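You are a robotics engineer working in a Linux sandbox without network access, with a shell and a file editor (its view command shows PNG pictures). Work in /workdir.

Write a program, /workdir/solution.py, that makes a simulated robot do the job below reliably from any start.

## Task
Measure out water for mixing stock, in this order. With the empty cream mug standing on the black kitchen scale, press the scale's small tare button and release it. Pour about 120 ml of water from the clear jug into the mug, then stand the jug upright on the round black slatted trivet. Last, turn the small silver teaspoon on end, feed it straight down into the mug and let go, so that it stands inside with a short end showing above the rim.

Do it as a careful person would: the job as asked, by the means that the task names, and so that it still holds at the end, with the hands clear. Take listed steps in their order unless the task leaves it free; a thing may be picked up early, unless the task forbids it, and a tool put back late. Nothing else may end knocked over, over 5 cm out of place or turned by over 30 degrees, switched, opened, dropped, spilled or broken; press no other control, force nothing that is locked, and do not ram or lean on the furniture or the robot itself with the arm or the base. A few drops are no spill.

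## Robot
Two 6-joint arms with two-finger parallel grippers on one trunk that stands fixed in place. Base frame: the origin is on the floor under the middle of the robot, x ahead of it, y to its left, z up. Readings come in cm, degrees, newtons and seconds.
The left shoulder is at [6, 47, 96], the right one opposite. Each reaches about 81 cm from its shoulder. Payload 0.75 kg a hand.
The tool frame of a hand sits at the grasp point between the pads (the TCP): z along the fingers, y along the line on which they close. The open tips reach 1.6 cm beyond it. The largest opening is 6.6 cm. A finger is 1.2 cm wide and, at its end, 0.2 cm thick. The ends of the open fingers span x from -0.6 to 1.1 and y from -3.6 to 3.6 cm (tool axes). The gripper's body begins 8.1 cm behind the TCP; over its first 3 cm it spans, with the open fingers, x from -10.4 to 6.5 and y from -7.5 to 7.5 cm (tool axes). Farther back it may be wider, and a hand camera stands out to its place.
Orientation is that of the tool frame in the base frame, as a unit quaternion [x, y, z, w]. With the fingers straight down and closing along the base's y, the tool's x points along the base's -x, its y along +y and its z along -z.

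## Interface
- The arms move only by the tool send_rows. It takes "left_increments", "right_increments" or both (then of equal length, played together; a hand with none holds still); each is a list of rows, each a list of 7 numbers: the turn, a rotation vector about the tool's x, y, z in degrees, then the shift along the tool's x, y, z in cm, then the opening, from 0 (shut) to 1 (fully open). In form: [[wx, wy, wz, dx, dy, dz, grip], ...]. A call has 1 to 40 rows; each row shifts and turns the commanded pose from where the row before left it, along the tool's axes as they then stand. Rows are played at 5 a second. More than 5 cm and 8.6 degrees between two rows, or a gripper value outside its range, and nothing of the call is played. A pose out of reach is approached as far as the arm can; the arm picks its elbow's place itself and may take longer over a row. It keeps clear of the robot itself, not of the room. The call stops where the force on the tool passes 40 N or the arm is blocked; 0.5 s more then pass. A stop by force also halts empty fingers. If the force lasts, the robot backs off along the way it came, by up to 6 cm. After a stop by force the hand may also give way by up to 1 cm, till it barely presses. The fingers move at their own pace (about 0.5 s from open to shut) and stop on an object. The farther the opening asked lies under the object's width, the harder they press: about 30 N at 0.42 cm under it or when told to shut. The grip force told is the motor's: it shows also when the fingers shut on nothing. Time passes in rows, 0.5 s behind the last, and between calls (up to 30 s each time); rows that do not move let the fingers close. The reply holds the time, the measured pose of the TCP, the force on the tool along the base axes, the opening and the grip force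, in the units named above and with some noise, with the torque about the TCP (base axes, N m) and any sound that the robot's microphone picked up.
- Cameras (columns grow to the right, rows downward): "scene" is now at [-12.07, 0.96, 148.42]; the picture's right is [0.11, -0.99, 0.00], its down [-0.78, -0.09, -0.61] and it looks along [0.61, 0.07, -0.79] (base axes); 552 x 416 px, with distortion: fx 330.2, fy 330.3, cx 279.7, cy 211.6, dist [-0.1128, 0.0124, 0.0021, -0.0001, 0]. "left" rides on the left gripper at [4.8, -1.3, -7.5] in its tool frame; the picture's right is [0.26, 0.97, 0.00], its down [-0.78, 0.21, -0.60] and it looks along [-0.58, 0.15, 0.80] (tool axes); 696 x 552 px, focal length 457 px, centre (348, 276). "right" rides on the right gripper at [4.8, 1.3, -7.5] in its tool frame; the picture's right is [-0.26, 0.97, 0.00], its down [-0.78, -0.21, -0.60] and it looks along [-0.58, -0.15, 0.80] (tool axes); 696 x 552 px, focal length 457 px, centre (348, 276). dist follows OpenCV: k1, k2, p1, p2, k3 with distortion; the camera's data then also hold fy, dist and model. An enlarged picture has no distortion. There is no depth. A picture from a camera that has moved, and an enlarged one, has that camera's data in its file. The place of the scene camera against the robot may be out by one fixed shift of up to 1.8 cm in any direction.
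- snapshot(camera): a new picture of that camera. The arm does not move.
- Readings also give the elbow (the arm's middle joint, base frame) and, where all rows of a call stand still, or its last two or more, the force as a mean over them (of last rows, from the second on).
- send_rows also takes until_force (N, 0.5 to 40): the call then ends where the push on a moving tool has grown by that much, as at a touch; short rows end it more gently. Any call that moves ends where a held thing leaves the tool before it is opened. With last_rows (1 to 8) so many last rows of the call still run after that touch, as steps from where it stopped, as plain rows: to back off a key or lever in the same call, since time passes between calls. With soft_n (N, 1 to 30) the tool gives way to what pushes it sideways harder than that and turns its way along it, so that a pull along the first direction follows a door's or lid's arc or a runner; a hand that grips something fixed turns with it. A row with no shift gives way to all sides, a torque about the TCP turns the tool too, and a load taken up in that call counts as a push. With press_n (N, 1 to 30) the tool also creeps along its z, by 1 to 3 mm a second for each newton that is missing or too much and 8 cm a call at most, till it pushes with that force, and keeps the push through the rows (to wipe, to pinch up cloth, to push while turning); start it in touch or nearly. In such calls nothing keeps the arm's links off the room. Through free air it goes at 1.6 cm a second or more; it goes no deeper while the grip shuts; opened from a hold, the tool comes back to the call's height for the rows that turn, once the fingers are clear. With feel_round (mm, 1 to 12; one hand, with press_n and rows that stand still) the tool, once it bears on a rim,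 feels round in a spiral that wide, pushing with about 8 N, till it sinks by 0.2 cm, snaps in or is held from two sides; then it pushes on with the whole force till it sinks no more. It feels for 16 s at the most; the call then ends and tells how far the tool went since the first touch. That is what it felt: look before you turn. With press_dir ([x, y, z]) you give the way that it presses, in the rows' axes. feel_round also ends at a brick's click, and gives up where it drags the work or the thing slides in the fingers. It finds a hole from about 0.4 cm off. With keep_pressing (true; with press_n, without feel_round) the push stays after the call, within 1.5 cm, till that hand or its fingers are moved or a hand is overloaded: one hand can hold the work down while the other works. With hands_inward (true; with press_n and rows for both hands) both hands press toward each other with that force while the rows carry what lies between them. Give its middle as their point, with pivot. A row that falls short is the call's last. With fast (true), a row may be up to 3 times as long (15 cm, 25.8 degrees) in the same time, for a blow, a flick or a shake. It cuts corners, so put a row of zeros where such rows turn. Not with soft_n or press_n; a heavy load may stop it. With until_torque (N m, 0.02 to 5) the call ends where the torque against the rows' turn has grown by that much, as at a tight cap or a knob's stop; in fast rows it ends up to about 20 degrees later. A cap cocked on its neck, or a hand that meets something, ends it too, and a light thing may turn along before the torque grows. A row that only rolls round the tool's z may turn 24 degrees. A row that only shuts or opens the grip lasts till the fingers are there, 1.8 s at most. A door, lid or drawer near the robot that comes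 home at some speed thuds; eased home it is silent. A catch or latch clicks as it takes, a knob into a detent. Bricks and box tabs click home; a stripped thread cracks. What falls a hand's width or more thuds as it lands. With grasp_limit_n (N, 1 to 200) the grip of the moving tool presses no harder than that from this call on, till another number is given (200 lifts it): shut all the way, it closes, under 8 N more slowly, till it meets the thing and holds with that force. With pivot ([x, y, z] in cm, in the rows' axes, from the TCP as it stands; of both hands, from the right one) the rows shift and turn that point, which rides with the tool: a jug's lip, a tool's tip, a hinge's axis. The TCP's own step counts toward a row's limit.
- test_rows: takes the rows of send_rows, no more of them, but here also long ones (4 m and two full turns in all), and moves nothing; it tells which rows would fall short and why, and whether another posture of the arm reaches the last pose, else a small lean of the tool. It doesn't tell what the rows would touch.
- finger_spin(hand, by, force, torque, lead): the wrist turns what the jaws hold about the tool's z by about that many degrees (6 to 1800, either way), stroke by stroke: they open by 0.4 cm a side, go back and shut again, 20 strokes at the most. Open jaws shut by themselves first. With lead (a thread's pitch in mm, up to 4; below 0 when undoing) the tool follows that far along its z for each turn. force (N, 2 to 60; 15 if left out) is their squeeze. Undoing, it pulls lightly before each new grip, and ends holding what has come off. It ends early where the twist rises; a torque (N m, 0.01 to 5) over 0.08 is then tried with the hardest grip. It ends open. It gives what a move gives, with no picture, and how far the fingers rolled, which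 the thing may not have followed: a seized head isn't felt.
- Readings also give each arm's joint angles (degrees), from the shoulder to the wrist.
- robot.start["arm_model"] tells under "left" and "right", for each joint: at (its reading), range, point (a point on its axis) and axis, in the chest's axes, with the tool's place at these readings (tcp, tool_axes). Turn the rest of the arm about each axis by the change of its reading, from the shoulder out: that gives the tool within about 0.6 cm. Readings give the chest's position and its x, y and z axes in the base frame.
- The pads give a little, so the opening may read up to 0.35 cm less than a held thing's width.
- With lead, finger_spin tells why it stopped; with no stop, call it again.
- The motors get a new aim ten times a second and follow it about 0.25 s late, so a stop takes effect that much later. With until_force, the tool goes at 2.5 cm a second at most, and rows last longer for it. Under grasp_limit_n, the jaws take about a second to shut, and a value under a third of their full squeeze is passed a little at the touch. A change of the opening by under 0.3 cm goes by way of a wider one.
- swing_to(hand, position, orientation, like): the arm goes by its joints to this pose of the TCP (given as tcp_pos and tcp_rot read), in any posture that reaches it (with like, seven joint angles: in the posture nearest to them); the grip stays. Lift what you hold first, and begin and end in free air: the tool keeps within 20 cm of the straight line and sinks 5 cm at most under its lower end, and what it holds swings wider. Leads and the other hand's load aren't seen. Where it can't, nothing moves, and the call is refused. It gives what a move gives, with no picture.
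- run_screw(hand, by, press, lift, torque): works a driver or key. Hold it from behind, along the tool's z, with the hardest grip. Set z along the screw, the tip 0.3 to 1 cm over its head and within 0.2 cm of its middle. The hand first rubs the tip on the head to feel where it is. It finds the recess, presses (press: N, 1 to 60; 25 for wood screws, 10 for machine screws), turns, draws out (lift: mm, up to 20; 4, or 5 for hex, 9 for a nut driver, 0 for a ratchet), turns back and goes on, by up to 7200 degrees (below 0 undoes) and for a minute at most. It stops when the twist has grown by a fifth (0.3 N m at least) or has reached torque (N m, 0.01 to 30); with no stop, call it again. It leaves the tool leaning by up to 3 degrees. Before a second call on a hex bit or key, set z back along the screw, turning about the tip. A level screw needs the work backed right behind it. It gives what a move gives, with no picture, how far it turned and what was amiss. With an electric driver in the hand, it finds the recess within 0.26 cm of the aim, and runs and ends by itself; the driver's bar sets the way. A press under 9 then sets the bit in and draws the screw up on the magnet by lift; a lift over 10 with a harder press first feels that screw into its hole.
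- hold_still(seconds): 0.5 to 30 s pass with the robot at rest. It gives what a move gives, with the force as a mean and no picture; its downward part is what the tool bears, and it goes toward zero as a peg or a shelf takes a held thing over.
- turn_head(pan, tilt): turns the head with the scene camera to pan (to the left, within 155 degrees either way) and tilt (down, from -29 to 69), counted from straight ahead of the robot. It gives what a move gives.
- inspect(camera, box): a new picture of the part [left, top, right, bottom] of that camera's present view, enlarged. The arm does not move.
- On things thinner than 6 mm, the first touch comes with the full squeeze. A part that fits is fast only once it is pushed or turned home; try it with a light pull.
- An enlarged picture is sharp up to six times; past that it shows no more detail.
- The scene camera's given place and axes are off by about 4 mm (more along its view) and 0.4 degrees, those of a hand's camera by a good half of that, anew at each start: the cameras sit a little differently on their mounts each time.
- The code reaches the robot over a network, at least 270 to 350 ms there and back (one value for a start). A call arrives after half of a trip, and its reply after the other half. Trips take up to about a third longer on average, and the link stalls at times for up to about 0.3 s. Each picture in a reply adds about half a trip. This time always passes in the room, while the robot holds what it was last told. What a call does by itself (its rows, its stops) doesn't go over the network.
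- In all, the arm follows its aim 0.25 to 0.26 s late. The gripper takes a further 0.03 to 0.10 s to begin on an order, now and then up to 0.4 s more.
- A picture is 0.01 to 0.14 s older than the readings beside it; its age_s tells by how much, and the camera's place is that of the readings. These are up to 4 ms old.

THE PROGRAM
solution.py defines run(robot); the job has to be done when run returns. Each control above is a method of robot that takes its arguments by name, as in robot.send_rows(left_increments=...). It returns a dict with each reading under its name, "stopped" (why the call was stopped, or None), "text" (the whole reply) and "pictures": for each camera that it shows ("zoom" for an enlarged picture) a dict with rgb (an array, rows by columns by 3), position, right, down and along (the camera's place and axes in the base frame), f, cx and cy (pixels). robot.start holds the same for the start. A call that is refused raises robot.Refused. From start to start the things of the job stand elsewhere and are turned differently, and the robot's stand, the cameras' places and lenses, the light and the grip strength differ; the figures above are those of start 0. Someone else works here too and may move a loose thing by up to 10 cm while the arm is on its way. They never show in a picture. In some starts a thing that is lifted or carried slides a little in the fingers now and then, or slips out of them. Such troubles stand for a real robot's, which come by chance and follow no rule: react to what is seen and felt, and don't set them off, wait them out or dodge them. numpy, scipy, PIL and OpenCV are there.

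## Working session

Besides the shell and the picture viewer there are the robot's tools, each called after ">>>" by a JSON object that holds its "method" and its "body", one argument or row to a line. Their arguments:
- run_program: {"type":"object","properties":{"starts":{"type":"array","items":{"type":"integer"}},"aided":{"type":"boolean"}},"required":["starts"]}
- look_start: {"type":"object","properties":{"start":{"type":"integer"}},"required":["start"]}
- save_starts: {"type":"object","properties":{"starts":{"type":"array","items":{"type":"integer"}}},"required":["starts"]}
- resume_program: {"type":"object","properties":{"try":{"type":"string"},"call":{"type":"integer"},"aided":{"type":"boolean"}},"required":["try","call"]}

Start 0 reads:
time_s: 0.0
left_tcp_pos: [29.81, 19.22, 117.12]
left_tcp_rot: [0.0, 1.0, 0.004, -0.003]
left_ft_force: [-0.3, 0.8, -1.5]
left_moment: [-0.01, -0.04, -0.04]
left_width: 6.6
left_grip_force: 0.0
left_joint angles: [49.4, 6.4, 0.0, 60.1, 0.0, 114.1, 49.4]
left_elbow: [11.99, 40.0, 125.1]
right_tcp_pos: [30.07, -47.06, 115.84]
right_tcp_rot: [-0.001, 1.0, -0.001, -0.003]
right_ft_force: [-0.1, -0.4, 0.4]
right_moment: [0.03, 0.02, 0.01]
right_width: 6.6
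right_grip_force: 0.1
right_joint angles: [0.0, -19.2, 0.0, 90.7, -0.1, 108.9, -0.2]
right_elbow: [1.7, -46.99, 126.3]
chest position: [0.01, -0.01, 96.01]
chest axes: [[1.0, 0.0, 0.0], [0.0, 1.0, 0.0], [0.0, 0.0, 1.0]]
head pan, tilt: [6.4, 52.1]
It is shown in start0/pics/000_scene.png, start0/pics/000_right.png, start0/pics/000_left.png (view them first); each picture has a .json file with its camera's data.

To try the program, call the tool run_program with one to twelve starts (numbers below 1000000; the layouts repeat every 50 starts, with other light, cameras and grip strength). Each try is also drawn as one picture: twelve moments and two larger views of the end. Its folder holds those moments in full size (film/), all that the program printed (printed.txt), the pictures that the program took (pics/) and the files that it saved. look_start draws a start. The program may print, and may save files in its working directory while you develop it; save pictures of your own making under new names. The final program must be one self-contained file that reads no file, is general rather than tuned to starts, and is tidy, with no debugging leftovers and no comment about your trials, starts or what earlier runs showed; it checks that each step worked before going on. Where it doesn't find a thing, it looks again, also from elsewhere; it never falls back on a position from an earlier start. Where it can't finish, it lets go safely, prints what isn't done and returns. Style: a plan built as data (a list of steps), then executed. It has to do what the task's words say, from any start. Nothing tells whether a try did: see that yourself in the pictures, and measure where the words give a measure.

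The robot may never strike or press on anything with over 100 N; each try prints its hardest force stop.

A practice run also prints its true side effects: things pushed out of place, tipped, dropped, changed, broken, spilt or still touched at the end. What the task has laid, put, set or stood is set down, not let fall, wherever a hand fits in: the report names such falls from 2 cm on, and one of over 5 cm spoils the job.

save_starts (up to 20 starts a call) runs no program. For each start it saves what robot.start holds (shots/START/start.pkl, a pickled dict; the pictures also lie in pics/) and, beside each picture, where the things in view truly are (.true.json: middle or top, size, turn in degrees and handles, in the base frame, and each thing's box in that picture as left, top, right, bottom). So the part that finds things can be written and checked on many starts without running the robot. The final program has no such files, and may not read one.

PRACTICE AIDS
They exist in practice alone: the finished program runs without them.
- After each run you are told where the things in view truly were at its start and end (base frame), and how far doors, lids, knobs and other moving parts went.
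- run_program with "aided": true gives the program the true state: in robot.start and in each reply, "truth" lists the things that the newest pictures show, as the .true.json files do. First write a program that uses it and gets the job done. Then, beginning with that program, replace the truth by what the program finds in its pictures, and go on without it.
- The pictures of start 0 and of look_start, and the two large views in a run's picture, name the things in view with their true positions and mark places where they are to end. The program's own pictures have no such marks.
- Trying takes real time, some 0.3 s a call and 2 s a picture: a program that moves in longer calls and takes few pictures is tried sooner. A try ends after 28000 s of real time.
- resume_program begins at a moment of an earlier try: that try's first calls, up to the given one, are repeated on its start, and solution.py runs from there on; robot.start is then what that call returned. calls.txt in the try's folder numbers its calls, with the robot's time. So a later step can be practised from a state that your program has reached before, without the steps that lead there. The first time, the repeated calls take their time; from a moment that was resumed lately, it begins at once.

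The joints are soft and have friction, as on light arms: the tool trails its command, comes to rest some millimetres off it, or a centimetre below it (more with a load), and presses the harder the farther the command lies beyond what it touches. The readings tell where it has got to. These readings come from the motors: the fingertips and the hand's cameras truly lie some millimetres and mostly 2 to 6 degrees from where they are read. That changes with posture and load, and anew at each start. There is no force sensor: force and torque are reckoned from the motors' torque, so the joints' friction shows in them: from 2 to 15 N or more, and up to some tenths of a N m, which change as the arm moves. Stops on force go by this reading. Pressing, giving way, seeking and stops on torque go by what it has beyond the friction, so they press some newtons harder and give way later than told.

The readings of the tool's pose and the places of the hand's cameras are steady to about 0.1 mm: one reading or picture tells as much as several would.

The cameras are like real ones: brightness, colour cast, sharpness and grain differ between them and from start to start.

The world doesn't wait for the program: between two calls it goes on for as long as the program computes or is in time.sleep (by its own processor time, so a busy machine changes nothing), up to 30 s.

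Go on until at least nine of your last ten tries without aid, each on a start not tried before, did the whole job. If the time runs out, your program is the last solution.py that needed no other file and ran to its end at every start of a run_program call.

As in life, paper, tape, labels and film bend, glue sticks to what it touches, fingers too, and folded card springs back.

```bash
cd /workdir; ls -laR . | head -50; cat start0/pics/*.json; nproc; free -g; python3 -c "import sys,numpy,scipy,cv2,PIL;print(sys.version,numpy.__version__,scipy.__version__,cv2.__version__)"
```

```text
.:
total 16
drwxr-xr-x  4 agent agent 4096 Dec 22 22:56 .
drwxr-xr-x 22 root  root  4096 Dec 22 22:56 ..
drwxr-xr-x  2 agent agent 4096 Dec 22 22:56 pics
drwxr-xr-x  3 agent agent 4096 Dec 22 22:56 start0

./pics:
total 8
drwxr-xr-x 2 agent agent 4096 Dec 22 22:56 .
drwxr-xr-x 4 agent agent 4096 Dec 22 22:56 ..

./start0:
total 12
drwxr-xr-x 3 agent agent 4096 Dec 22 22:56 .
drwxr-xr-x 4 agent agent 4096 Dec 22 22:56 ..
drwxr-xr-x 2 agent agent 4096 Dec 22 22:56 pics

./start0/pics:
total 1368
drwxr-xr-x 2 agent agent   4096 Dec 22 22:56 .
drwxr-xr-x 3 agent agent   4096 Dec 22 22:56 ..
-rw-r--r-- 1 agent agent    192 Jan  1  1970 000_left.json
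-rw-r--r-- 1 agent agent 490720 Jan  1  1970 000_left.png
-rw-r--r-- 1 agent agent    196 Jan  1  1970 000_right.json
-rw-r--r-- 1 agent agent 572473 Jan  1  1970 000_right.png
-rw-r--r-- 1 agent agent    274 Jan  1  1970 000_scene.json
-rw-r--r-- 1 agent agent 313049 Jan  1  1970 000_scene.png
{"position": [25.1, 17.83, 124.63], "right": [-0.2559, 0.9666, 0.0088], "down": [0.7793, 0.201, 0.5935], "along": [0.572, 0.1586, -0.8047], "f": 456.9, "cx": 348.0, "cy": 276.0, "age_s": 0.04}{"position": [25.37, -45.75, 123.42], "right": [0.2546, 0.967, -0.0038], "down": [0.7798, -0.203, 0.5923], "along": [0.572, -0.1537, -0.8057], "f": 456.9, "cx": 348.0, "cy": 276.0, "age_s": 0.035}{"position": [-12.07, 0.96, 148.42], "right": [0.111, -0.9938, 0.0], "down": [-0.7838, -0.0876, -0.6147], "along": [0.6109, 0.0682, -0.7887], "f": 330.2, "cx": 279.7, "cy": 211.6, "fy": 330.3, "dist": [-0.1128, 0.0124, 0.0021, -0.0001, 0], "model": "radial", "age_s": 0.046}2
               total        used        free      shared  buff/cache   available
Mem:               3           0           3           0           0           3
Swap:              0           0           0
3.13.15 (main, Aug  5 2026, 12:25:43) [GCC 15.3.0] 2.3.5 1.16.1 4.12.0
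```

View /workdir/start0/pics/000_scene.png

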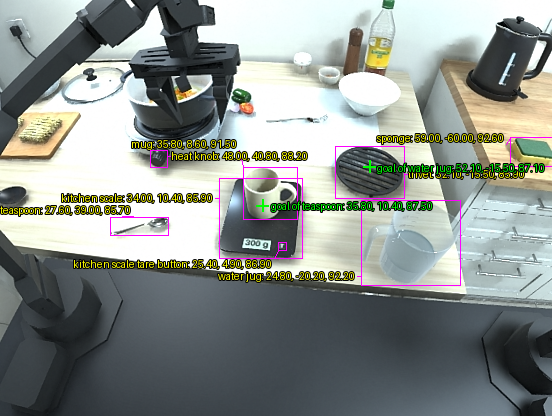

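View /workdir/start0/pics/000_right.png

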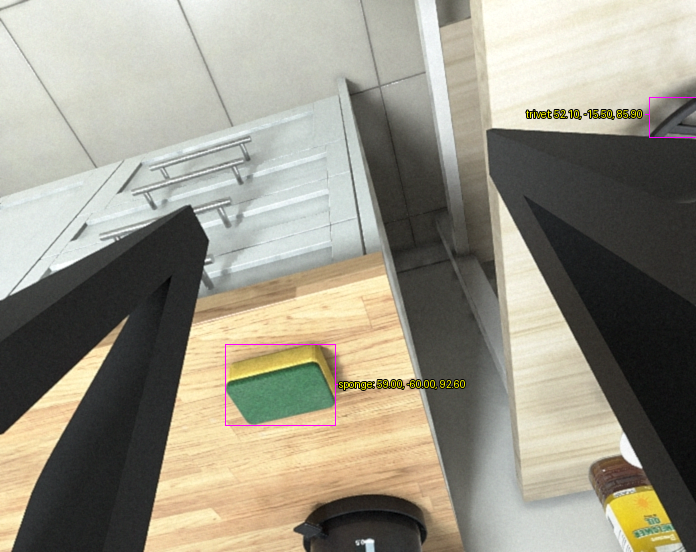

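View /workdir/start0/pics/000_left.png

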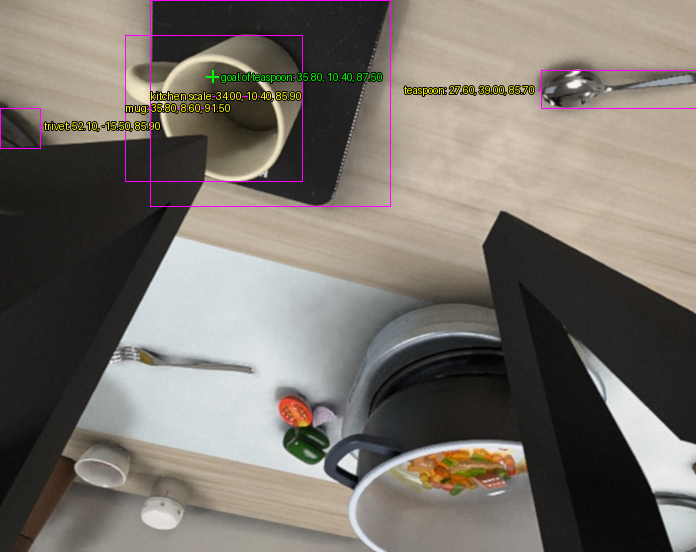

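>>> {"method": "save_starts", "body": {
  "starts": [0,1,2,3,4,5,6,7,8,9,10,11,12,13,14,15,16,17,18,19]
}}

```text
shots/0: start.pkl, pics/000_scene.true.json, pics/000_right.true.json, pics/000_left.true.json
shots/1: start.pkl, pics/000_scene.true.json, pics/000_right.true.json, pics/000_left.true.json
shots/2: start.pkl, pics/000_scene.true.json, pics/000_right.true.json, pics/000_left.true.json
shots/3: start.pkl, pics/000_scene.true.json, pics/000_right.true.json, pics/000_left.true.json
shots/4: start.pkl, pics/000_scene.true.json, pics/000_right.true.json, pics/000_left.true.json
shots/5: start.pkl, pics/000_scene.true.json, pics/000_right.true.json, pics/000_left.true.json
shots/6: start.pkl, pics/000_scene.true.json, pics/000_right.true.json, pics/000_left.true.json
shots/7: start.pkl, pics/000_scene.true.json, pics/000_right.true.json, pics/000_left.true.json
shots/8: start.pkl, pics/000_scene.true.json, pics/000_right.true.json, pics/000_left.true.json
shots/9: start.pkl, pics/000_scene.true.json, pics/000_right.true.json, pics/000_left.true.json
shots/10: start.pkl, pics/000_scene.true.json, pics/000_right.true.json, pics/000_left.true.json
shots/11: start.pkl, pics/000_scene.true.json, pics/000_right.true.json, pics/000_left.true.json
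shots/12: start.pkl, pics/000_scene.true.json, pics/000_right.true.json, pics/000_left.true.json
shots/13: start.pkl, pics/000_scene.true.json, pics/000_right.true.json, pics/000_left.true.json
shots/14: start.pkl, pics/000_scene.true.json, pics/000_right.true.json, pics/000_left.true.json
shots/15: start.pkl, pics/000_scene.true.json, pics/000_right.true.json, pics/000_left.true.json
shots/16: start.pkl, pics/000_scene.true.json, pics/000_right.true.json, pics/000_left.true.json
shots/17: start.pkl, pics/000_scene.true.json, pics/000_right.true.json, pics/000_left.true.json
shots/18: start.pkl, pics/000_scene.true.json, pics/000_right.true.json, pics/000_left.true.json
shots/19: start.pkl, pics/000_scene.true.json, pics/000_right.true.json, pics/000_left.true.json
```

```bash
cd /workdir; ls -R shots/0; cat shots/0/pics/000_scene.true.json; echo; python3 -c "
import pickle,pprint
d=pickle.load(open('shots/0/start.pkl','rb'))
for k,v in d.items():
    if k=='pictures':
        for c,p in v.items(): print(c,{a:(b if a!='rgb' else b.shape) for a,b in p.items()})
    else: print(k,':',v)
"
```

```text
shots/0:
pics
start.pkl

shots/0/pics:
000_left.json
000_left.png
000_left.true.json
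000_right.json
000_right.png
000_right.true.json
000_scene.json
000_scene.png
000_scene.true.json
{"time_s": 0.0, "things": [{"name": "kitchen scale tare button", "centre": [25.4, 4.9, 86.9], "handles": [[25.4, 4.9, 87.1]], "moves": "slides", "axis": [0.0, 0.0, -1.0], "now": -0.0, "shut_open": [0.0, 0.2], "box": [278, 242, 286, 250]}, {"name": "water jug", "centre": [24.8, -20.2, 92.2], "size": [17.3, 12.0, 14.5], "yaw": 99.0, "tilt": 0, "foot_top_z": [85.0, 99.5], "handles": [[23.5, -12.2, 93.0]], "box": [361, 200, 460, 285]}, {"name": "mug", "centre": [35.8, 8.6, 91.5], "size": [11.6, 7.8, 9.5], "yaw": -90.0, "tilt": 0, "foot_top_z": [86.8, 96.3], "handles": [[35.8, 3.2, 92.3]], "box": [243, 167, 297, 219]}, {"name": "trivet", "centre": [52.1, -15.5, 85.9], "size": [18.0, 18.0, 1.8], "yaw": 69.0, "tilt": 0, "foot_top_z": [85.0, 86.8], "box": [335, 146, 404, 198]}, {"name": "teaspoon", "centre": [27.6, 39.0, 85.7], "size": [14.0, 2.9, 1.4], "yaw": -70.0, "tilt": 0, "foot_top_z": [85.0, 86.4], "handles": [[26.9, 40.8, 85.7]], "box": [110, 217, 168, 235]}, {"name": "mug", "top": [35.8, 10.4, 87.5], "size": [5.1, 5.1], "yaw": -90.0}, {"name": "kitchen scale", "centre": [34.0, 10.4, 85.9], "size": [17.0, 22.0, 1.8], "yaw": -90.0, "tilt": 0, "foot_top_z": [85.0, 86.8], "box": [219, 178, 302, 258]}, {"name": "sponge", "centre": [59.0, -60.0, 92.6], "corners": [[62.0, -64.5, 91.3], [62.0, -55.5, 91.3], [56.0, -55.5, 91.3], [56.0, -64.5, 93.9]], "top_z": 94.2, "box": [510, 137, 555, 166]}, {"name": "heat knob", "centre": [48.0, 40.8, 88.2], "handles": [[47.5, 40.8, 88.2]], "moves": "turns", "axis": [-1.0, 0.0, 0.0], "pivot": [49.3, 40.8, 88.2], "now": -0.0, "shut_open": [0.0, -250.0], "box": [150, 150, 167, 167]}]}
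stopped : None
text : time_s: 0.0
left_tcp_pos: [29.81, 19.22, 117.12]
left_tcp_rot: [0.0, 1.0, 0.004, -0.003]
left_ft_force: [-0.3, 0.8, -1.5]
left_moment: [-0.01, -0.04, -0.04]
left_width: 6.6
left_grip_force: 0.0
left_joint angles: [49.4, 6.4, 0.0, 60.1, 0.0, 114.1, 49.4]
left_elbow: [11.99, 40.0, 125.1]
right_tcp_pos: [30.07, -47.06, 115.84]
right_tcp_rot: [-0.001, 1.0, -0.001, -0.003]
right_ft_force: [-0.1, -0.4, 0.4]
right_moment: [0.03, 0.02, 0.01]
right_width: 6.6
right_grip_force: 0.1
right_joint angles: [0.0, -19.2, 0.0, 90.7, -0.1, 108.9, -0.2]
right_elbow: [1.7, -46.99, 126.3]
chest position: [0.01, -0.01, 96.01]
chest axes: [[1.0, 0.0, 0.0], [0.0, 1.0, 0.0], [0.0, 0.0, 1.0]]
head pan, tilt: [6.4, 52.1]
time_s : 0.0
left_tcp_pos : [29.81, 19.22, 117.12]
left_tcp_rot : [0.0, 1.0, 0.004, -0.003]
left_ft_force : [-0.3, 0.8, -1.5]
left_moment : [-0.01, -0.04, -0.04]
left_width : 6.6
left_grip_force : 0.0
left_joint angles : [49.4, 6.4, 0.0, 60.1, 0.0, 114.1, 49.4]
left_elbow : [11.99, 40.0, 125.1]
right_tcp_pos : [30.07, -47.06, 115.84]
right_tcp_rot : [-0.001, 1.0, -0.001, -0.003]
right_ft_force : [-0.1, -0.4, 0.4]
right_moment : [0.03, 0.02, 0.01]
right_width : 6.6
right_grip_force : 0.1
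right_joint angles : [0.0, -19.2, 0.0, 90.7, -0.1, 108.9, -0.2]
right_elbow : [1.7, -46.99, 126.3]
chest position : [0.01, -0.01, 96.01]
chest axes : [[1.0, 0.0, 0.0], [0.0, 1.0, 0.0], [0.0, 0.0, 1.0]]
head pan, tilt : [6.4, 52.1]
scene {'position': array([-12.07,   0.96, 148.42]), 'right': array([ 0.111 , -0.9938,  0.    ]), 'down': array([-0.7838, -0.0876, -0.6147]), 'along': array([ 0.6109,  0.0682, -0.7887]), 'f': 330.2, 'cx': 279.7, 'cy': 211.6, 'fy': 330.3, 'dist': array([-1.128e-01,  1.240e-02,  2.100e-03, -1.000e-04,  0.000e+00]), 'model': 'radial', 'age_s': 0.046, 'rgb': (416, 552, 3)}
right {'position': array([ 25.37, -45.75, 123.42]), 'right': array([ 0.2546,  0.967 , -0.0038]), 'down': array([ 0.7798, -0.203 ,  0.5923]), 'along': array([ 0.572 , -0.1537, -0.8057]), 'f': 456.9, 'cx': 348.0, 'cy': 276.0, 'age_s': 0.035, 'rgb': (552, 696, 3)}
left {'position': array([ 25.1 ,  17.83, 124.63]), 'right': array([-0.2559,  0.9666,  0.0088]), 'down': array([0.7793, 0.201 , 0.5935]), 'along': array([ 0.572 ,  0.1586, -0.8047]), 'f': 456.9, 'cx': 348.0, 'cy': 276.0, 'age_s': 0.04, 'rgb': (552, 696, 3)}
arm_model : {'left': {'at': [49.42, 6.42, 0.0, 60.09, -0.03, 114.06, 49.39], 'range': [[-175.0, 175.0], [-104.0, 70.0], [0.0, 0.0], [2.0, 178.0], [-175.0, 175.0], [-105.0, 126.0], [-175.0, 175.0]], 'point': [[6.0, 47.0, -4.8], [6.0, 47.0, 0.0], [6.0, 47.0, 0.0], [12.03, 39.96, 29.15], [23.96, 26.02, 37.12], [29.93, 19.06, 41.1], [29.86, 19.14, 30.63]], 'axis': [[0.0, 0.0, -1.0], [0.7595, 0.6505, 0.0], [0.0, 0.0, 0.0], [0.7595, 0.6505, 0.0], [-0.5966, 0.6966, -0.3985], [0.7594, 0.6506, 0.0004], [0.0062, -0.0079, 0.9999]], 'slides': [False, False, False, False, False, False, False], 'tcp': [29.81, 19.22, 21.13], 'tool_axes': [[-1.0, -0.0004, 0.0054], [-0.0004, 1.0, 0.0079],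 [-0.0054, 0.0079, -1.0]]}, 'right': {'at': [-0.02, -19.25, 0.0, 90.74, -0.11, 108.86, -0.21], 'range': [[-175.0, 175.0], [-104.0, 70.0], [0.0, 0.0], [2.0, 178.0], [-175.0, 175.0], [-105.0, 126.0], [-175.0, 175.0]], 'point': [[6.0, -47.0, -4.81], [6.0, -47.0, 0.0], [6.0, -47.0, 0.0], [1.73, -47.0, 30.29], [20.7, -47.01, 36.63], [30.18, -47.01, 39.81], [30.12, -47.03, 29.33]], 'axis': [[0.0, 0.0, 1.0], [0.0004, 1.0, 0.0], [0.0, 0.0, 0.0], [0.0004, 1.0, 0.0], [0.9483, -0.0004, 0.3173], [0.001, 1.0, -0.0018], [-0.0063, -0.0018, -1.0]], 'slides': [False, False, False, False, False, False, False], 'tcp': [30.07, -47.05, 19.83], 'tool_axes': [[-1.0, -0.0018, 0.0055], [-0.0018, 1.0, -0.0018], [-0.0055, -0.0018, -1.0]]}}
```

>>> {"method": "save_starts", "body": {
  "starts": [20,21,22,23,24,25,26,27,28,29,30,31,32,33,34,35,36,37,38,39]
}}

```text
shots/20: start.pkl, pics/000_scene.true.json, pics/000_right.true.json, pics/000_left.true.json
shots/21: start.pkl, pics/000_scene.true.json, pics/000_right.true.json, pics/000_left.true.json
shots/22: start.pkl, pics/000_scene.true.json, pics/000_right.true.json, pics/000_left.true.json
shots/23: start.pkl, pics/000_scene.true.json, pics/000_right.true.json, pics/000_left.true.json
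shots/24: start.pkl, pics/000_scene.true.json, pics/000_right.true.json, pics/000_left.true.json
shots/25: start.pkl, pics/000_scene.true.json, pics/000_right.true.json, pics/000_left.true.json
shots/26: start.pkl, pics/000_scene.true.json, pics/000_right.true.json, pics/000_left.true.json
shots/27: start.pkl, pics/000_scene.true.json, pics/000_right.true.json, pics/000_left.true.json
shots/28: start.pkl, pics/000_scene.true.json, pics/000_right.true.json, pics/000_left.true.json
shots/29: start.pkl, pics/000_scene.true.json, pics/000_right.true.json, pics/000_left.true.json
shots/30: start.pkl, pics/000_scene.true.json, pics/000_right.true.json, pics/000_left.true.json
shots/31: start.pkl, pics/000_scene.true.json, pics/000_right.true.json, pics/000_left.true.json
shots/32: start.pkl, pics/000_scene.true.json, pics/000_right.true.json, pics/000_left.true.json
shots/33: start.pkl, pics/000_scene.true.json, pics/000_right.true.json, pics/000_left.true.json
shots/34: start.pkl, pics/000_scene.true.json, pics/000_right.true.json, pics/000_left.true.json
shots/35: start.pkl, pics/000_scene.true.json, pics/000_right.true.json, pics/000_left.true.json
shots/36: start.pkl, pics/000_scene.true.json, pics/000_right.true.json, pics/000_left.true.json
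shots/37: start.pkl, pics/000_scene.true.json, pics/000_right.true.json, pics/000_left.true.json
shots/38: start.pkl, pics/000_scene.true.json, pics/000_right.true.json, pics/000_left.true.json
shots/39: start.pkl, pics/000_scene.true.json, pics/000_right.true.json, pics/000_left.true.json
```

```bash
cd /workdir; mkdir -p dev; cat > dev/tab.py <<'E'
import pickle,json,sys,os
import numpy as np
from PIL import Image
for s in sorted(int(x) for x in os.listdir('shots')):
    d=pickle.load(open(f'shots/{s}/start.pkl','rb'))
    t=json.load(open(f'shots/{s}/pics/000_scene.true.json'))['things']
    print('---',s,'L',d['left_tcp_pos'],'R',d['right_tcp_pos'],d['head pan, tilt'],d['chest position'],np.round(d['pictures']['scene']['position'],1),d['pictures']['scene']['f'],d['pictures']['left']['f'])
    for x in t:
        if 'centre' in x and x['name'] not in('sponge',):
            print('   ',x['name'],x['centre'],x.get('size'),x.get('yaw'),x.get('foot_top_z'),x.get('handles'))
E
python3 dev/tab.py | head -170
```

```text
--- 0 L [29.81, 19.22, 117.12] R [30.07, -47.06, 115.84] [6.4, 52.1] [0.01, -0.01, 96.01] [-12.1   1.  148.4] 330.2 456.9
    kitchen scale tare button [25.4, 4.9, 86.9] None None None [[25.4, 4.9, 87.1]]
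    water jug [24.8, -20.2, 92.2] [17.3, 12.0, 14.5] 99.0 [85.0, 99.5] [[23.5, -12.2, 93.0]]
    mug [35.8, 8.6, 91.5] [11.6, 7.8, 9.5] -90.0 [86.8, 96.3] [[35.8, 3.2, 92.3]]
    trivet [52.1, -15.5, 85.9] [18.0, 18.0, 1.8] 69.0 [85.0, 86.8] None
    teaspoon [27.6, 39.0, 85.7] [14.0, 2.9, 1.4] -70.0 [85.0, 86.4] [[26.9, 40.8, 85.7]]
    kitchen scale [34.0, 10.4, 85.9] [17.0, 22.0, 1.8] -90.0 [85.0, 86.8] None
    heat knob [48.0, 40.8, 88.2] None None None [[47.5, 40.8, 88.2]]
--- 1 L [26.62, 11.56, 117.06] R [27.57, -9.04, 116.93] [-8.3, 44.8] [-0.02, -0.0, 96.0] [-11.3  -1.4 149.6] 324.7 456.9
    kitchen scale tare button [25.4, 0.9, 86.9] None None None [[25.4, 0.9, 87.1]]
    water jug [25.9, -18.6, 92.2] [17.3, 12.0, 14.5] -77.0 [85.0, 99.5] [[27.7, -26.5, 93.0]]
    mug [35.8, 4.6, 91.5] [11.6, 7.8, 9.5] -90.0 [86.8, 96.3] [[35.8, -0.8, 92.3]]
    trivet [54.0, -18.9, 85.9] [18.0, 18.0, 1.8] 10.0 [85.0, 86.8] None
    teaspoon [23.3, 24.4, 85.7] [14.0, 2.9, 1.4] -61.0 [85.0, 86.4] [[22.4, 26.1, 85.7]]
    kitchen scale [34.0, 6.4, 85.9] [17.0, 22.0, 1.8] -90.0 [85.0, 86.8] None
--- 2 L [26.78, 11.26, 117.11] R [27.41, -9.58, 117.03] [-2.8, 48.6] [-0.0, 0.0, 96.02] [-11.6  -0.4 149. ] 340.3 456.9
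    kitchen scale tare button [30.4, 1.0, 86.9] None None None [[30.4, 1.0, 87.1]]
    water jug [34.1, -19.7, 92.2] [17.3, 12.0, 14.5] -38.0 [85.0, 99.5] [[40.5, -24.7, 93.0]]
    mug [40.8, 4.7, 91.5] [11.6, 7.8, 9.5] -90.0 [86.8, 96.3] [[40.8, -0.7, 92.3]]
    trivet [59.8, -19.2, 85.9] [18.0, 18.0, 1.8] 44.0 [85.0, 86.8] None
    teaspoon [38.6, 27.9, 85.7] [14.0, 2.9, 1.4] 151.0 [85.0, 86.4] [[40.3, 27.0, 85.7]]
    kitchen scale [39.0, 6.5, 85.9] [17.0, 22.0, 1.8] -90.0 [85.0, 86.8] None
--- 3 L [30.03, 47.05, 116.65] R [29.93, -18.99, 117.06] [-11.3, 56.0] [0.0, 0.01, 95.99] [-12.7  -1.6 147.8] 336.5 456.9
    kitchen scale tare button [30.4, -4.3, 86.9] None None None [[30.4, -4.3, 87.1]]
    water jug [32.5, -26.1, 92.2] [17.3, 12.0, 14.5] -144.0 [85.0, 99.5] [[26.0, -30.8, 93.0]]
    mug [40.8, -0.6, 91.5] [11.6, 7.8, 9.5] -90.0 [86.8, 96.3] [[40.8, -6.0, 92.3]]
    trivet [55.5, -24.8, 85.9] [18.0, 18.0, 1.8] -103.0 [85.0, 86.8] None
    teaspoon [32.6, 23.1, 85.7] [14.0, 2.9, 1.4] -64.0 [85.0, 86.4] [[31.7, 24.8, 85.7]]
    kitchen scale [39.0, 1.2, 85.9] [17.0, 22.0, 1.8] -90.0 [85.0, 86.8] None
    heat knob [53.0, 35.8, 88.2] None None None [[52.5, 35.8, 88.2]]
--- 4 L [26.91, 10.79, 117.03] R [25.49, -13.9, 117.03] [-6.8, 47.1] [-0.02, 0.01, 96.0] [-11.5  -1.1 149.2] 295.1 456.9
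    kitchen scale tare button [35.4, -3.0, 86.9] None None None [[35.4, -3.0, 87.1]]
    water jug [40.9, -20.9, 92.2] [17.3, 12.0, 14.5] 125.0 [85.0, 99.5] [[36.3, -14.3, 93.0]]
    mug [45.8, 0.7, 91.5] [11.6, 7.8, 9.5] -90.0 [86.8, 96.3] [[45.8, -4.7, 92.3]]
    trivet [64.4, -24.9, 85.9] [18.0, 18.0, 1.8] 173.0 [85.0, 86.8] None
    teaspoon [31.5, 27.3, 85.7] [14.0, 2.9, 1.4] 77.0 [85.0, 86.4] [[31.1, 25.4, 85.7]]
    kitchen scale [44.0, 2.5, 85.9] [17.0, 22.0, 1.8] -90.0 [85.0, 86.8] None
--- 5 L [26.59, 11.83, 117.03] R [27.16, -10.37, 117.01] [7.5, 52.4] [-0.0, -0.01, 95.99] [-12.1   1.1 148.4] 289.3 456.9
    kitchen scale tare button [35.4, 4.4, 86.9] None None None [[35.4, 4.4, 87.1]]
    water jug [38.4, -13.2, 92.2] [17.3, 12.0, 14.5] -122.0 [85.0, 99.5] [[34.2, -20.1, 93.0]]
    mug [45.8, 8.1, 91.5] [11.6, 7.8, 9.5] -90.0 [86.8, 96.3] [[45.8, 2.7, 92.3]]
    trivet [68.4, -20.1, 85.9] [18.0, 18.0, 1.8] -88.0 [85.0, 86.8] None
    teaspoon [44.8, 26.2, 85.7] [14.0, 2.9, 1.4] 146.0 [85.0, 86.4] [[46.4, 25.1, 85.7]]
    kitchen scale [44.0, 9.9, 85.9] [17.0, 22.0, 1.8] -90.0 [85.0, 86.8] None
--- 6 L [26.57, 11.73, 117.0] R [30.07, -47.01, 115.79] [-5.6, 43.5] [0.01, -0.0, 96.0] [-11.1  -0.9 149.8] 339.2 456.9
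    kitchen scale tare button [35.4, 6.0, 86.9] None None None [[35.4, 6.0, 87.1]]
    water jug [36.7, -20.8, 92.2] [17.3, 12.0, 14.5] -162.0 [85.0, 99.5] [[29.0, -23.3, 93.0]]
    mug [45.8, 9.7, 91.5] [11.6, 7.8, 9.5] -90.0 [86.8, 96.3] [[45.8, 4.3, 92.3]]
    trivet [63.6, -11.0, 85.9] [18.0, 18.0, 1.8] 172.0 [85.0, 86.8] None
    teaspoon [37.3, 27.4, 85.7] [14.0, 2.9, 1.4] 5.0 [85.0, 86.4] [[35.4, 27.2, 85.7]]
    kitchen scale [44.0, 11.5, 85.9] [17.0, 22.0, 1.8] -90.0 [85.0, 86.8] None
--- 7 L [26.99, 10.71, 117.03] R [26.32, -12.29, 117.06] [-7.6, 42.9] [0.0, -0.01, 95.99] [-11.1  -1.3 149.9] 278.2 456.9
    kitchen scale tare button [28.9, 1.5, 86.9] None None None [[28.9, 1.5, 87.1]]
    water jug [36.7, -21.7, 92.2] [17.3, 12.0, 14.5] 85.0 [85.0, 99.5] [[37.4, -13.6, 93.0]]
    mug [39.3, 5.2, 91.5] [11.6, 7.8, 9.5] -90.0 [86.8, 96.3] [[39.3, -0.2, 92.3]]
    trivet [58.0, -22.4, 85.9] [18.0, 18.0, 1.8] 82.0 [85.0, 86.8] None
    teaspoon [40.5, 29.7, 85.7] [14.0, 2.9, 1.4] -129.0 [85.0, 86.4] [[41.7, 31.2, 85.7]]
    kitchen scale [37.5, 7.0, 85.9] [17.0, 22.0, 1.8] -90.0 [85.0, 86.8] None
--- 8 L [26.95, 10.84, 117.06] R [26.87, -11.08, 117.04] [-4.8, 39.9] [-0.01, -0.0, 96.01] [-10.8  -0.8 150.4] 294.5 456.9
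    kitchen scale tare button [29.6, 1.5, 86.9] None None None [[29.6, 1.5, 87.1]]
    water jug [37.0, -21.6, 92.2] [17.3, 12.0, 14.5] -112.0 [85.0, 99.5] [[34.0, -29.0, 93.0]]
    mug [40.0, 5.2, 91.5] [11.6, 7.8, 9.5] -90.0 [86.8, 96.3] [[40.0, -0.2, 92.3]]
    trivet [63.0, -21.7, 85.9] [18.0, 18.0, 1.8] 17.0 [85.0, 86.8] None
    teaspoon [35.9, 23.8, 85.7] [14.0, 2.9, 1.4] 6.0 [85.0, 86.4] [[34.0, 23.6, 85.7]]
    kitchen scale [38.2, 7.0, 85.9] [17.0, 22.0, 1.8] -90.0 [85.0, 86.8] None
--- 9 L [25.75, 13.4, 117.1] R [26.81, -11.18, 117.09] [-0.9, 39.8] [0.01, -0.0, 95.99] [-1.070e+01 -1.000e-01  1.504e+02] 281.7 456.9
    kitchen scale tare button [30.4, 2.5, 86.9] None None None [[30.4, 2.5, 87.1]]
    water jug [35.1, -22.6, 92.2] [17.3, 12.0, 14.5] -87.0 [85.0, 99.5] [[35.6, -30.6, 93.0]]
    mug [40.8, 6.2, 91.5] [11.6, 7.8, 9.5] -90.0 [86.8, 96.3] [[40.8, 0.8, 92.3]]
    trivet [54.4, -15.7, 85.9] [18.0, 18.0, 1.8] 173.0 [85.0, 86.8] None
    teaspoon [29.5, 34.9, 85.7] [14.0, 2.9, 1.4] 21.0 [85.0, 86.4] [[27.7, 34.2, 85.7]]
    kitchen scale [39.0, 8.0, 85.9] [17.0, 22.0, 1.8] -90.0 [85.0, 86.8] None
--- 10 L [26.11, 12.66, 117.05] R [25.29, -14.24, 117.12] [5.0, 51.3] [0.0, -0.0, 96.01] [-11.9   0.8 148.5] 295.5 456.9
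    kitchen scale tare button [23.6, -3.5, 86.9] None None None [[23.6, -3.5, 87.1]]
    water jug [31.3, -18.6, 92.2] [17.3, 12.0, 14.5] -89.0 [85.0, 99.5] [[31.4, -26.6, 93.0]]
    mug [34.0, 0.2, 91.5] [11.6, 7.8, 9.5] -90.0 [86.8, 96.3] [[34.0, -5.2, 92.3]]
    trivet [51.7, -20.7, 85.9] [18.0, 18.0, 1.8] -32.0 [85.0, 86.8] None
    teaspoon [36.3, 34.1, 85.7] [14.0, 2.9, 1.4] 176.0 [85.0, 86.4] [[38.2, 34.0, 85.7]]
    kitchen scale [32.2, 2.0, 85.9] [17.0, 22.0, 1.8] -90.0 [85.0, 86.8] None
--- 11 L [27.14, 10.24, 117.04] R [26.95, -10.8, 117.12] [8.6, 56.3] [-0.01, -0.01, 95.99] [-12.6   1.2 147.8] 294.8 456.9
    kitchen scale tare button [30.4, -4.3, 86.9] None None None [[30.4, -4.3, 87.1]]
    water jug [35.5, -20.1, 92.2] [17.3, 12.0, 14.5] 37.0 [85.0, 99.5] [[41.9, -15.3, 93.0]]
    mug [40.8, -0.6, 91.5] [11.6, 7.8, 9.5] -90.0 [86.8, 96.3] [[40.8, -6.0, 92.3]]
    trivet [59.7, -23.0, 85.9] [18.0, 18.0, 1.8] 115.0 [85.0, 86.8] None
    teaspoon [31.2, 24.8, 85.7] [14.0, 2.9, 1.4] 96.0 [85.0, 86.4] [[31.4, 22.9, 85.7]]
    kitchen scale [39.0, 1.2, 85.9] [17.0, 22.0, 1.8] -90.0 [85.0, 86.8] None
    heat knob [53.0, 30.8, 88.2] None None None [[52.5, 30.8, 88.2]]
--- 12 L [30.06, 46.98, 116.88] R [30.22, -18.58, 117.09] [4.8, 41.2] [-0.0, -0.01, 96.0] [-10.9   0.8 150.2] 272.2 456.9
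    kitchen scale tare button [30.4, -6.3, 86.9] None None None [[30.4, -6.3, 87.1]]
    water jug [32.4, -26.4, 92.2] [17.3, 12.0, 14.5] 103.0 [85.0, 99.5] [[30.5, -18.6, 93.0]]
    mug [40.8, -2.6, 91.5] [11.6, 7.8, 9.5] -90.0 [86.8, 96.3] [[40.8, -8.0, 92.3]]
    trivet [54.3, -20.6, 85.9] [18.0, 18.0, 1.8] -4.0 [85.0, 86.8] None
    teaspoon [41.1, 25.8, 85.7] [14.0, 2.9, 1.4] 136.0 [85.0, 86.4] [[42.5, 24.5, 85.7]]
    kitchen scale [39.0, -0.8, 85.9] [17.0, 22.0, 1.8] -90.0 [85.0, 86.8] None
    heat knob [53.0, 40.8, 88.2] None None None [[52.5, 40.8, 88.2]]
--- 13 L [27.58, 9.11, 116.98] R [25.81, -13.28, 117.1] [-12.2, 44.0] [0.0, 0.01, 95.99] [-11.3  -2.  149.7] 282.0 456.9
    kitchen scale tare button [31.8, -3.5, 86.9] None None None [[31.8, -3.5, 87.1]]
    water jug [37.7, -27.5, 92.2] [17.3, 12.0, 14.5] 91.0 [85.0, 99.5] [[37.5, -19.5, 93.0]]
    mug [42.2, 0.2, 91.5] [11.6, 7.8, 9.5] -90.0 [86.8, 96.3] [[42.2, -5.2, 92.3]]
    trivet [58.4, -25.0, 85.9] [18.0, 18.0, 1.8] -170.0 [85.0, 86.8] None
    teaspoon [36.6, 27.6, 85.7] [14.0, 2.9, 1.4] 31.0 [85.0, 86.4] [[34.9, 26.6, 85.7]]
    kitchen scale [40.4, 2.0, 85.9] [17.0, 22.0, 1.8] -90.0 [85.0, 86.8] None
--- 14 L [29.38, 19.78, 119.69] R [27.47, -9.54, 116.98] [6.1, 54.3] [-0.0, 0.01, 96.02] [-12.3   0.9 148.1] 278.2 456.9
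    kitchen scale tare button [30.4, 1.5, 86.9] None None None [[30.4, 1.5, 87.1]]
    water jug [38.2, -22.0, 92.2] [17.3, 12.0, 14.5] 106.0 [85.0, 99.5] [[36.0, -14.3, 93.0]]
    mug [40.8, 5.2, 91.5] [11.6, 7.8, 9.5] -90.0 [86.8, 96.3] [[40.8, -0.2, 92.3]]
    trivet [62.5, -0.4, 85.9] [18.0, 18.0, 1.8] -101.0 [85.0, 86.8] None
    teaspoon [29.0, 38.6, 85.7] [14.0, 2.9, 1.4] 156.0 [85.0, 86.4] [[30.8, 37.8, 85.7]]
    kitchen scale [39.0, 7.0, 85.9] [17.0, 22.0, 1.8] -90.0 [85.0, 86.8] None
    heat knob [53.0, 35.8, 88.2] None None None [[52.5, 35.8, 88.2]]
--- 15 L [25.55, 13.72, 117.15] R [30.06, -47.02, 115.82] [1.9, 42.6] [-0.0, -0.0, 96.01] [-11.    0.3 149.9] 301.5 456.9
    kitchen scale tare button [30.4, 7.2, 86.9] None None None [[30.4, 7.2, 87.1]]
    water jug [31.4, -12.5, 92.2] [17.3, 12.0, 14.5] 119.0 [85.0, 99.5] [[27.5, -5.5, 93.0]]
    mug [40.8, 10.9, 91.5] [11.6, 7.8, 9.5] -90.0 [86.8, 96.3] [[40.8, 5.5, 92.3]]
    trivet [56.5, -18.3, 85.9] [18.0, 18.0, 1.8] -60.0 [85.0, 86.8] None
    teaspoon [32.6, 41.4, 85.7] [14.0, 2.9, 1.4] -69.0 [85.0, 86.4] [[31.9, 43.2, 85.7]]
    kitchen scale [39.0, 12.7, 85.9] [17.0, 22.0, 1.8] -90.0 [85.0, 86.8] None
--- 16 L [30.05, 47.02, 116.77] R [30.44, -18.19, 117.08] [-3.0, 47.9] [0.0, 0.01, 96.0] [-11.5  -0.5 149.1] 337.1 456.9
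    kitchen scale tare button [30.4, -4.7, 86.9] None None None [[30.4, -4.7, 87.1]]
    water jug [34.0, -28.8, 92.2] [17.3, 12.0, 14.5] 113.0 [85.0, 99.5] [[30.9, -21.3, 93.0]]
    mug [40.8, -1.0, 91.5] [11.6, 7.8, 9.5] -90.0 [86.8, 96.3] [[40.8, -6.4, 92.3]]
    trivet [56.5, -20.5, 85.9] [18.0, 18.0, 1.8] 108.0 [85.0, 86.8] None
    teaspoon [34.6, 28.8, 85.7] [14.0, 2.9, 1.4] -43.0 [85.0, 86.4] [[33.2, 30.1, 85.7]]
    kitchen scale [39.0, 0.8, 85.9] [17.0, 22.0, 1.8] -90.0 [85.0, 86.8] None
    heat knob [53.0, 30.8, 88.2] None None None [[52.5, 30.8, 88.2]]
--- 17 L [30.2, 18.57, 117.02] R [30.04, -46.98, 115.85] [0.2, 54.9] [-0.0, -0.01, 95.98] [-12.4   0.  148. ] 290.5 456.9
    kitchen scale tare button [30.4, 2.8, 86.9] None None None [[30.4, 2.8, 87.1]]
    water jug [33.8, -12.1, 92.2] [17.3, 12.0, 14.5] 172.0 [85.0, 99.5] [[25.8, -10.9, 93.0]]
    mug [40.8, 6.5, 91.5] [11.6, 7.8, 9.5] -90.0 [86.8, 96.3] [[40.8, 1.1, 92.3]]
    trivet [57.0, -16.9, 85.9] [18.0, 18.0, 1.8] -77.0 [85.0, 86.8] None
    teaspoon [37.3, 39.0, 85.7] [14.0, 2.9, 1.4] 96.0 [85.0, 86.4] [[37.5, 37.1, 85.7]]
    kitchen scale [39.0, 8.3, 85.9] [17.0, 22.0, 1.8] -90.0 [85.0, 86.8] None
    heat knob [53.0, 40.8, 88.2] None None None [[52.5, 40.8, 88.2]]
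--- 18 L [27.55, 9.32, 117.03] R [25.37, -14.17, 117.07] [0.0, 43.3] [0.01, 0.0, 96.01] [-11.   -0.  149.8] 328.6 456.9
    kitchen scale tare button [26.6, -3.5, 86.9] None None None [[26.6, -3.5, 87.1]]
    water jug [33.7, -18.8, 92.2] [17.3, 12.0, 14.5] -17.0 [85.0, 99.5] [[41.4, -21.2, 93.0]]
    mug [37.0, 0.2, 91.5] [11.6, 7.8, 9.5] -90.0 [86.8, 96.3] [[37.0, -5.2, 92.3]]
    trivet [54.8, -20.4, 85.9] [18.0, 18.0, 1.8] -2.0 [85.0, 86.8] None
    teaspoon [44.2, 17.6, 85.7] [14.0, 2.9, 1.4] -136.0 [85.0, 86.4] [[45.6, 19.0, 85.7]]
    kitchen scale [35.2, 2.0, 85.9] [17.0, 22.0, 1.8] -90.0 [85.0, 86.8] None
--- 19 L [25.35, 14.18, 117.1] R [27.39, -9.73, 116.98] [0.2, 60.5] [-0.01, -0.01, 96.0] [-13.2   0.  147.2] 271.7 456.9
    kitchen scale tare button [23.6, 1.5, 86.9] None None None [[23.6, 1.5, 87.1]]
    water jug [32.4, -19.3, 92.2] [17.3, 12.0, 14.5] 87.0 [85.0, 99.5] [[32.8, -11.3, 93.0]]
    mug [34.0, 5.2, 91.5] [11.6, 7.8, 9.5] -90.0 [86.8, 96.3] [[34.0, -0.2, 92.3]]
    trivet [56.2, -17.2, 85.9] [18.0, 18.0, 1.8] 94.0 [85.0, 86.8] None
    teaspoon [34.5, 30.2, 85.7] [14.0, 2.9, 1.4] 134.0 [85.0, 86.4] [[35.9, 28.8, 85.7]]
    kitchen scale [32.2, 7.0, 85.9] [17.0, 22.0, 1.8] -90.0 [85.0, 86.8] None
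--- 20 L [29.56, 19.62, 117.17] R [30.04, -47.0, 115.8] [7.2, 46.3] [0.01, -0.01, 96.01] [-11.4   1.2 149.3] 272.1 456.9
    water jug [38.1, -14.1, 92.2] [17.3, 12.0, 14.5] -74.0 [85.0, 99.5] [[40.3, -21.8, 93.0]]
    mug [40.8, 13.7, 91.5] [11.6, 7.8, 9.5] -90.0 [86.8, 96.3] [[40.8, 8.3, 92.3]]
    trivet [59.3, -13.0, 85.9] [18.0, 18.0, 1.8] 178.0 [85.0, 86.8] None
    teaspoon [28.5, 43.6, 85.7] [14.0, 2.9, 1.4] 45.0 [85.0, 86.4] [[27.1, 42.2, 85.7]]
    kitchen scale [39.0, 15.5, 85.9] [17.0, 22.0, 1.8] -90.0 [85.0, 86.8] None
--- 21 L [26.53, 11.81, 117.04] R [26.84, -11.1, 117.04] [-4.4, 51.0] [-0.0, 0.0, 96.01] [-11.9  -0.7 148.6] 314.9 456.9
    kitchen scale tare button [35.4, -1.8, 86.9] None None None [[35.4, -1.8, 87.1]]
    water jug [43.2, -24.4, 92.2] [17.3, 12.0, 14.5] -119.0 [85.0, 99.5] [[39.3, -31.4, 93.0]]
    mug [45.8, 1.9, 91.5] [11.6, 7.8, 9.5] -90.0 [86.8, 96.3] [[45.8, -3.5, 92.3]]
    trivet [65.7, -25.3, 85.9] [18.0, 18.0, 1.8] -107.0 [85.0, 86.8] None
    teaspoon [42.7, 20.6, 85.7] [14.0, 2.9, 1.4] 127.0 [85.0, 86.4] [[43.9, 19.0, 85.7]]
    kitchen scale [44.0, 3.7, 85.9] [17.0, 22.0, 1.8] -90.0 [85.0, 86.8] None
--- 22 L [26.68, 11.52, 117.04] R [27.24, -10.12, 117.0] [-6.0, 43.2] [0.0, 0.0, 95.99] [-11.1  -1.  149.8] 332.9 456.9
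    kitchen scale tare button [26.4, -3.5, 86.9] None None None [[26.4, -3.5, 87.1]]
    water jug [33.9, -19.1, 92.2] [17.3, 12.0, 14.5] -148.0 [85.0, 99.5] [[27.0, -23.3, 93.0]]
    mug [36.8, 0.2, 91.5] [11.6, 7.8, 9.5] -90.0 [86.8, 96.3] [[36.8, -5.2, 92.3]]
    trivet [56.4, -20.2, 85.9] [18.0, 18.0, 1.8] -102.0 [85.0, 86.8] None
    teaspoon [42.0, 29.8, 85.7] [14.0, 2.9, 1.4] 163.0 [85.0, 86.4] [[43.9, 29.2, 85.7]]
    kitchen scale [35.0, 2.0, 85.9] [17.0, 22.0, 1.8] -90.0 [85.0, 86.8] None
--- 23 L [26.3, 12.31, 117.07] R [27.46, -9.44, 117.05] [7.4, 49.9] [0.01, 0.01, 96.0] [-11.8   1.2 148.8] 333.6 456.9
    kitchen scale tare button [24.6, 1.5, 86.9] None None None [[24.6, 1.5, 87.1]]
    water jug [34.8, -18.9, 92.2] [17.3, 12.0, 14.5] -96.0 [85.0, 99.5] [[33.9, -26.9, 93.0]]Traceback (most recent call last):
  File "/workdir/dev/tab.py", line 10, in <module>
    print('   ',x['name'],x['centre'],x.get('size'),x.get('yaw'),x.get('foot_top_z'),x.get('handles'))
    ~~~~~^^^^^^^^^^^^^^^^^^^^^^^^^^^^^^^^^^^^^^^^^^^^^^^^^^^^^^^^^^^^^^^^^^^^^^^^^^^^^^^^^^^^^^^^^^^^^
BrokenPipeError: [Errno 32] Broken pipe
```

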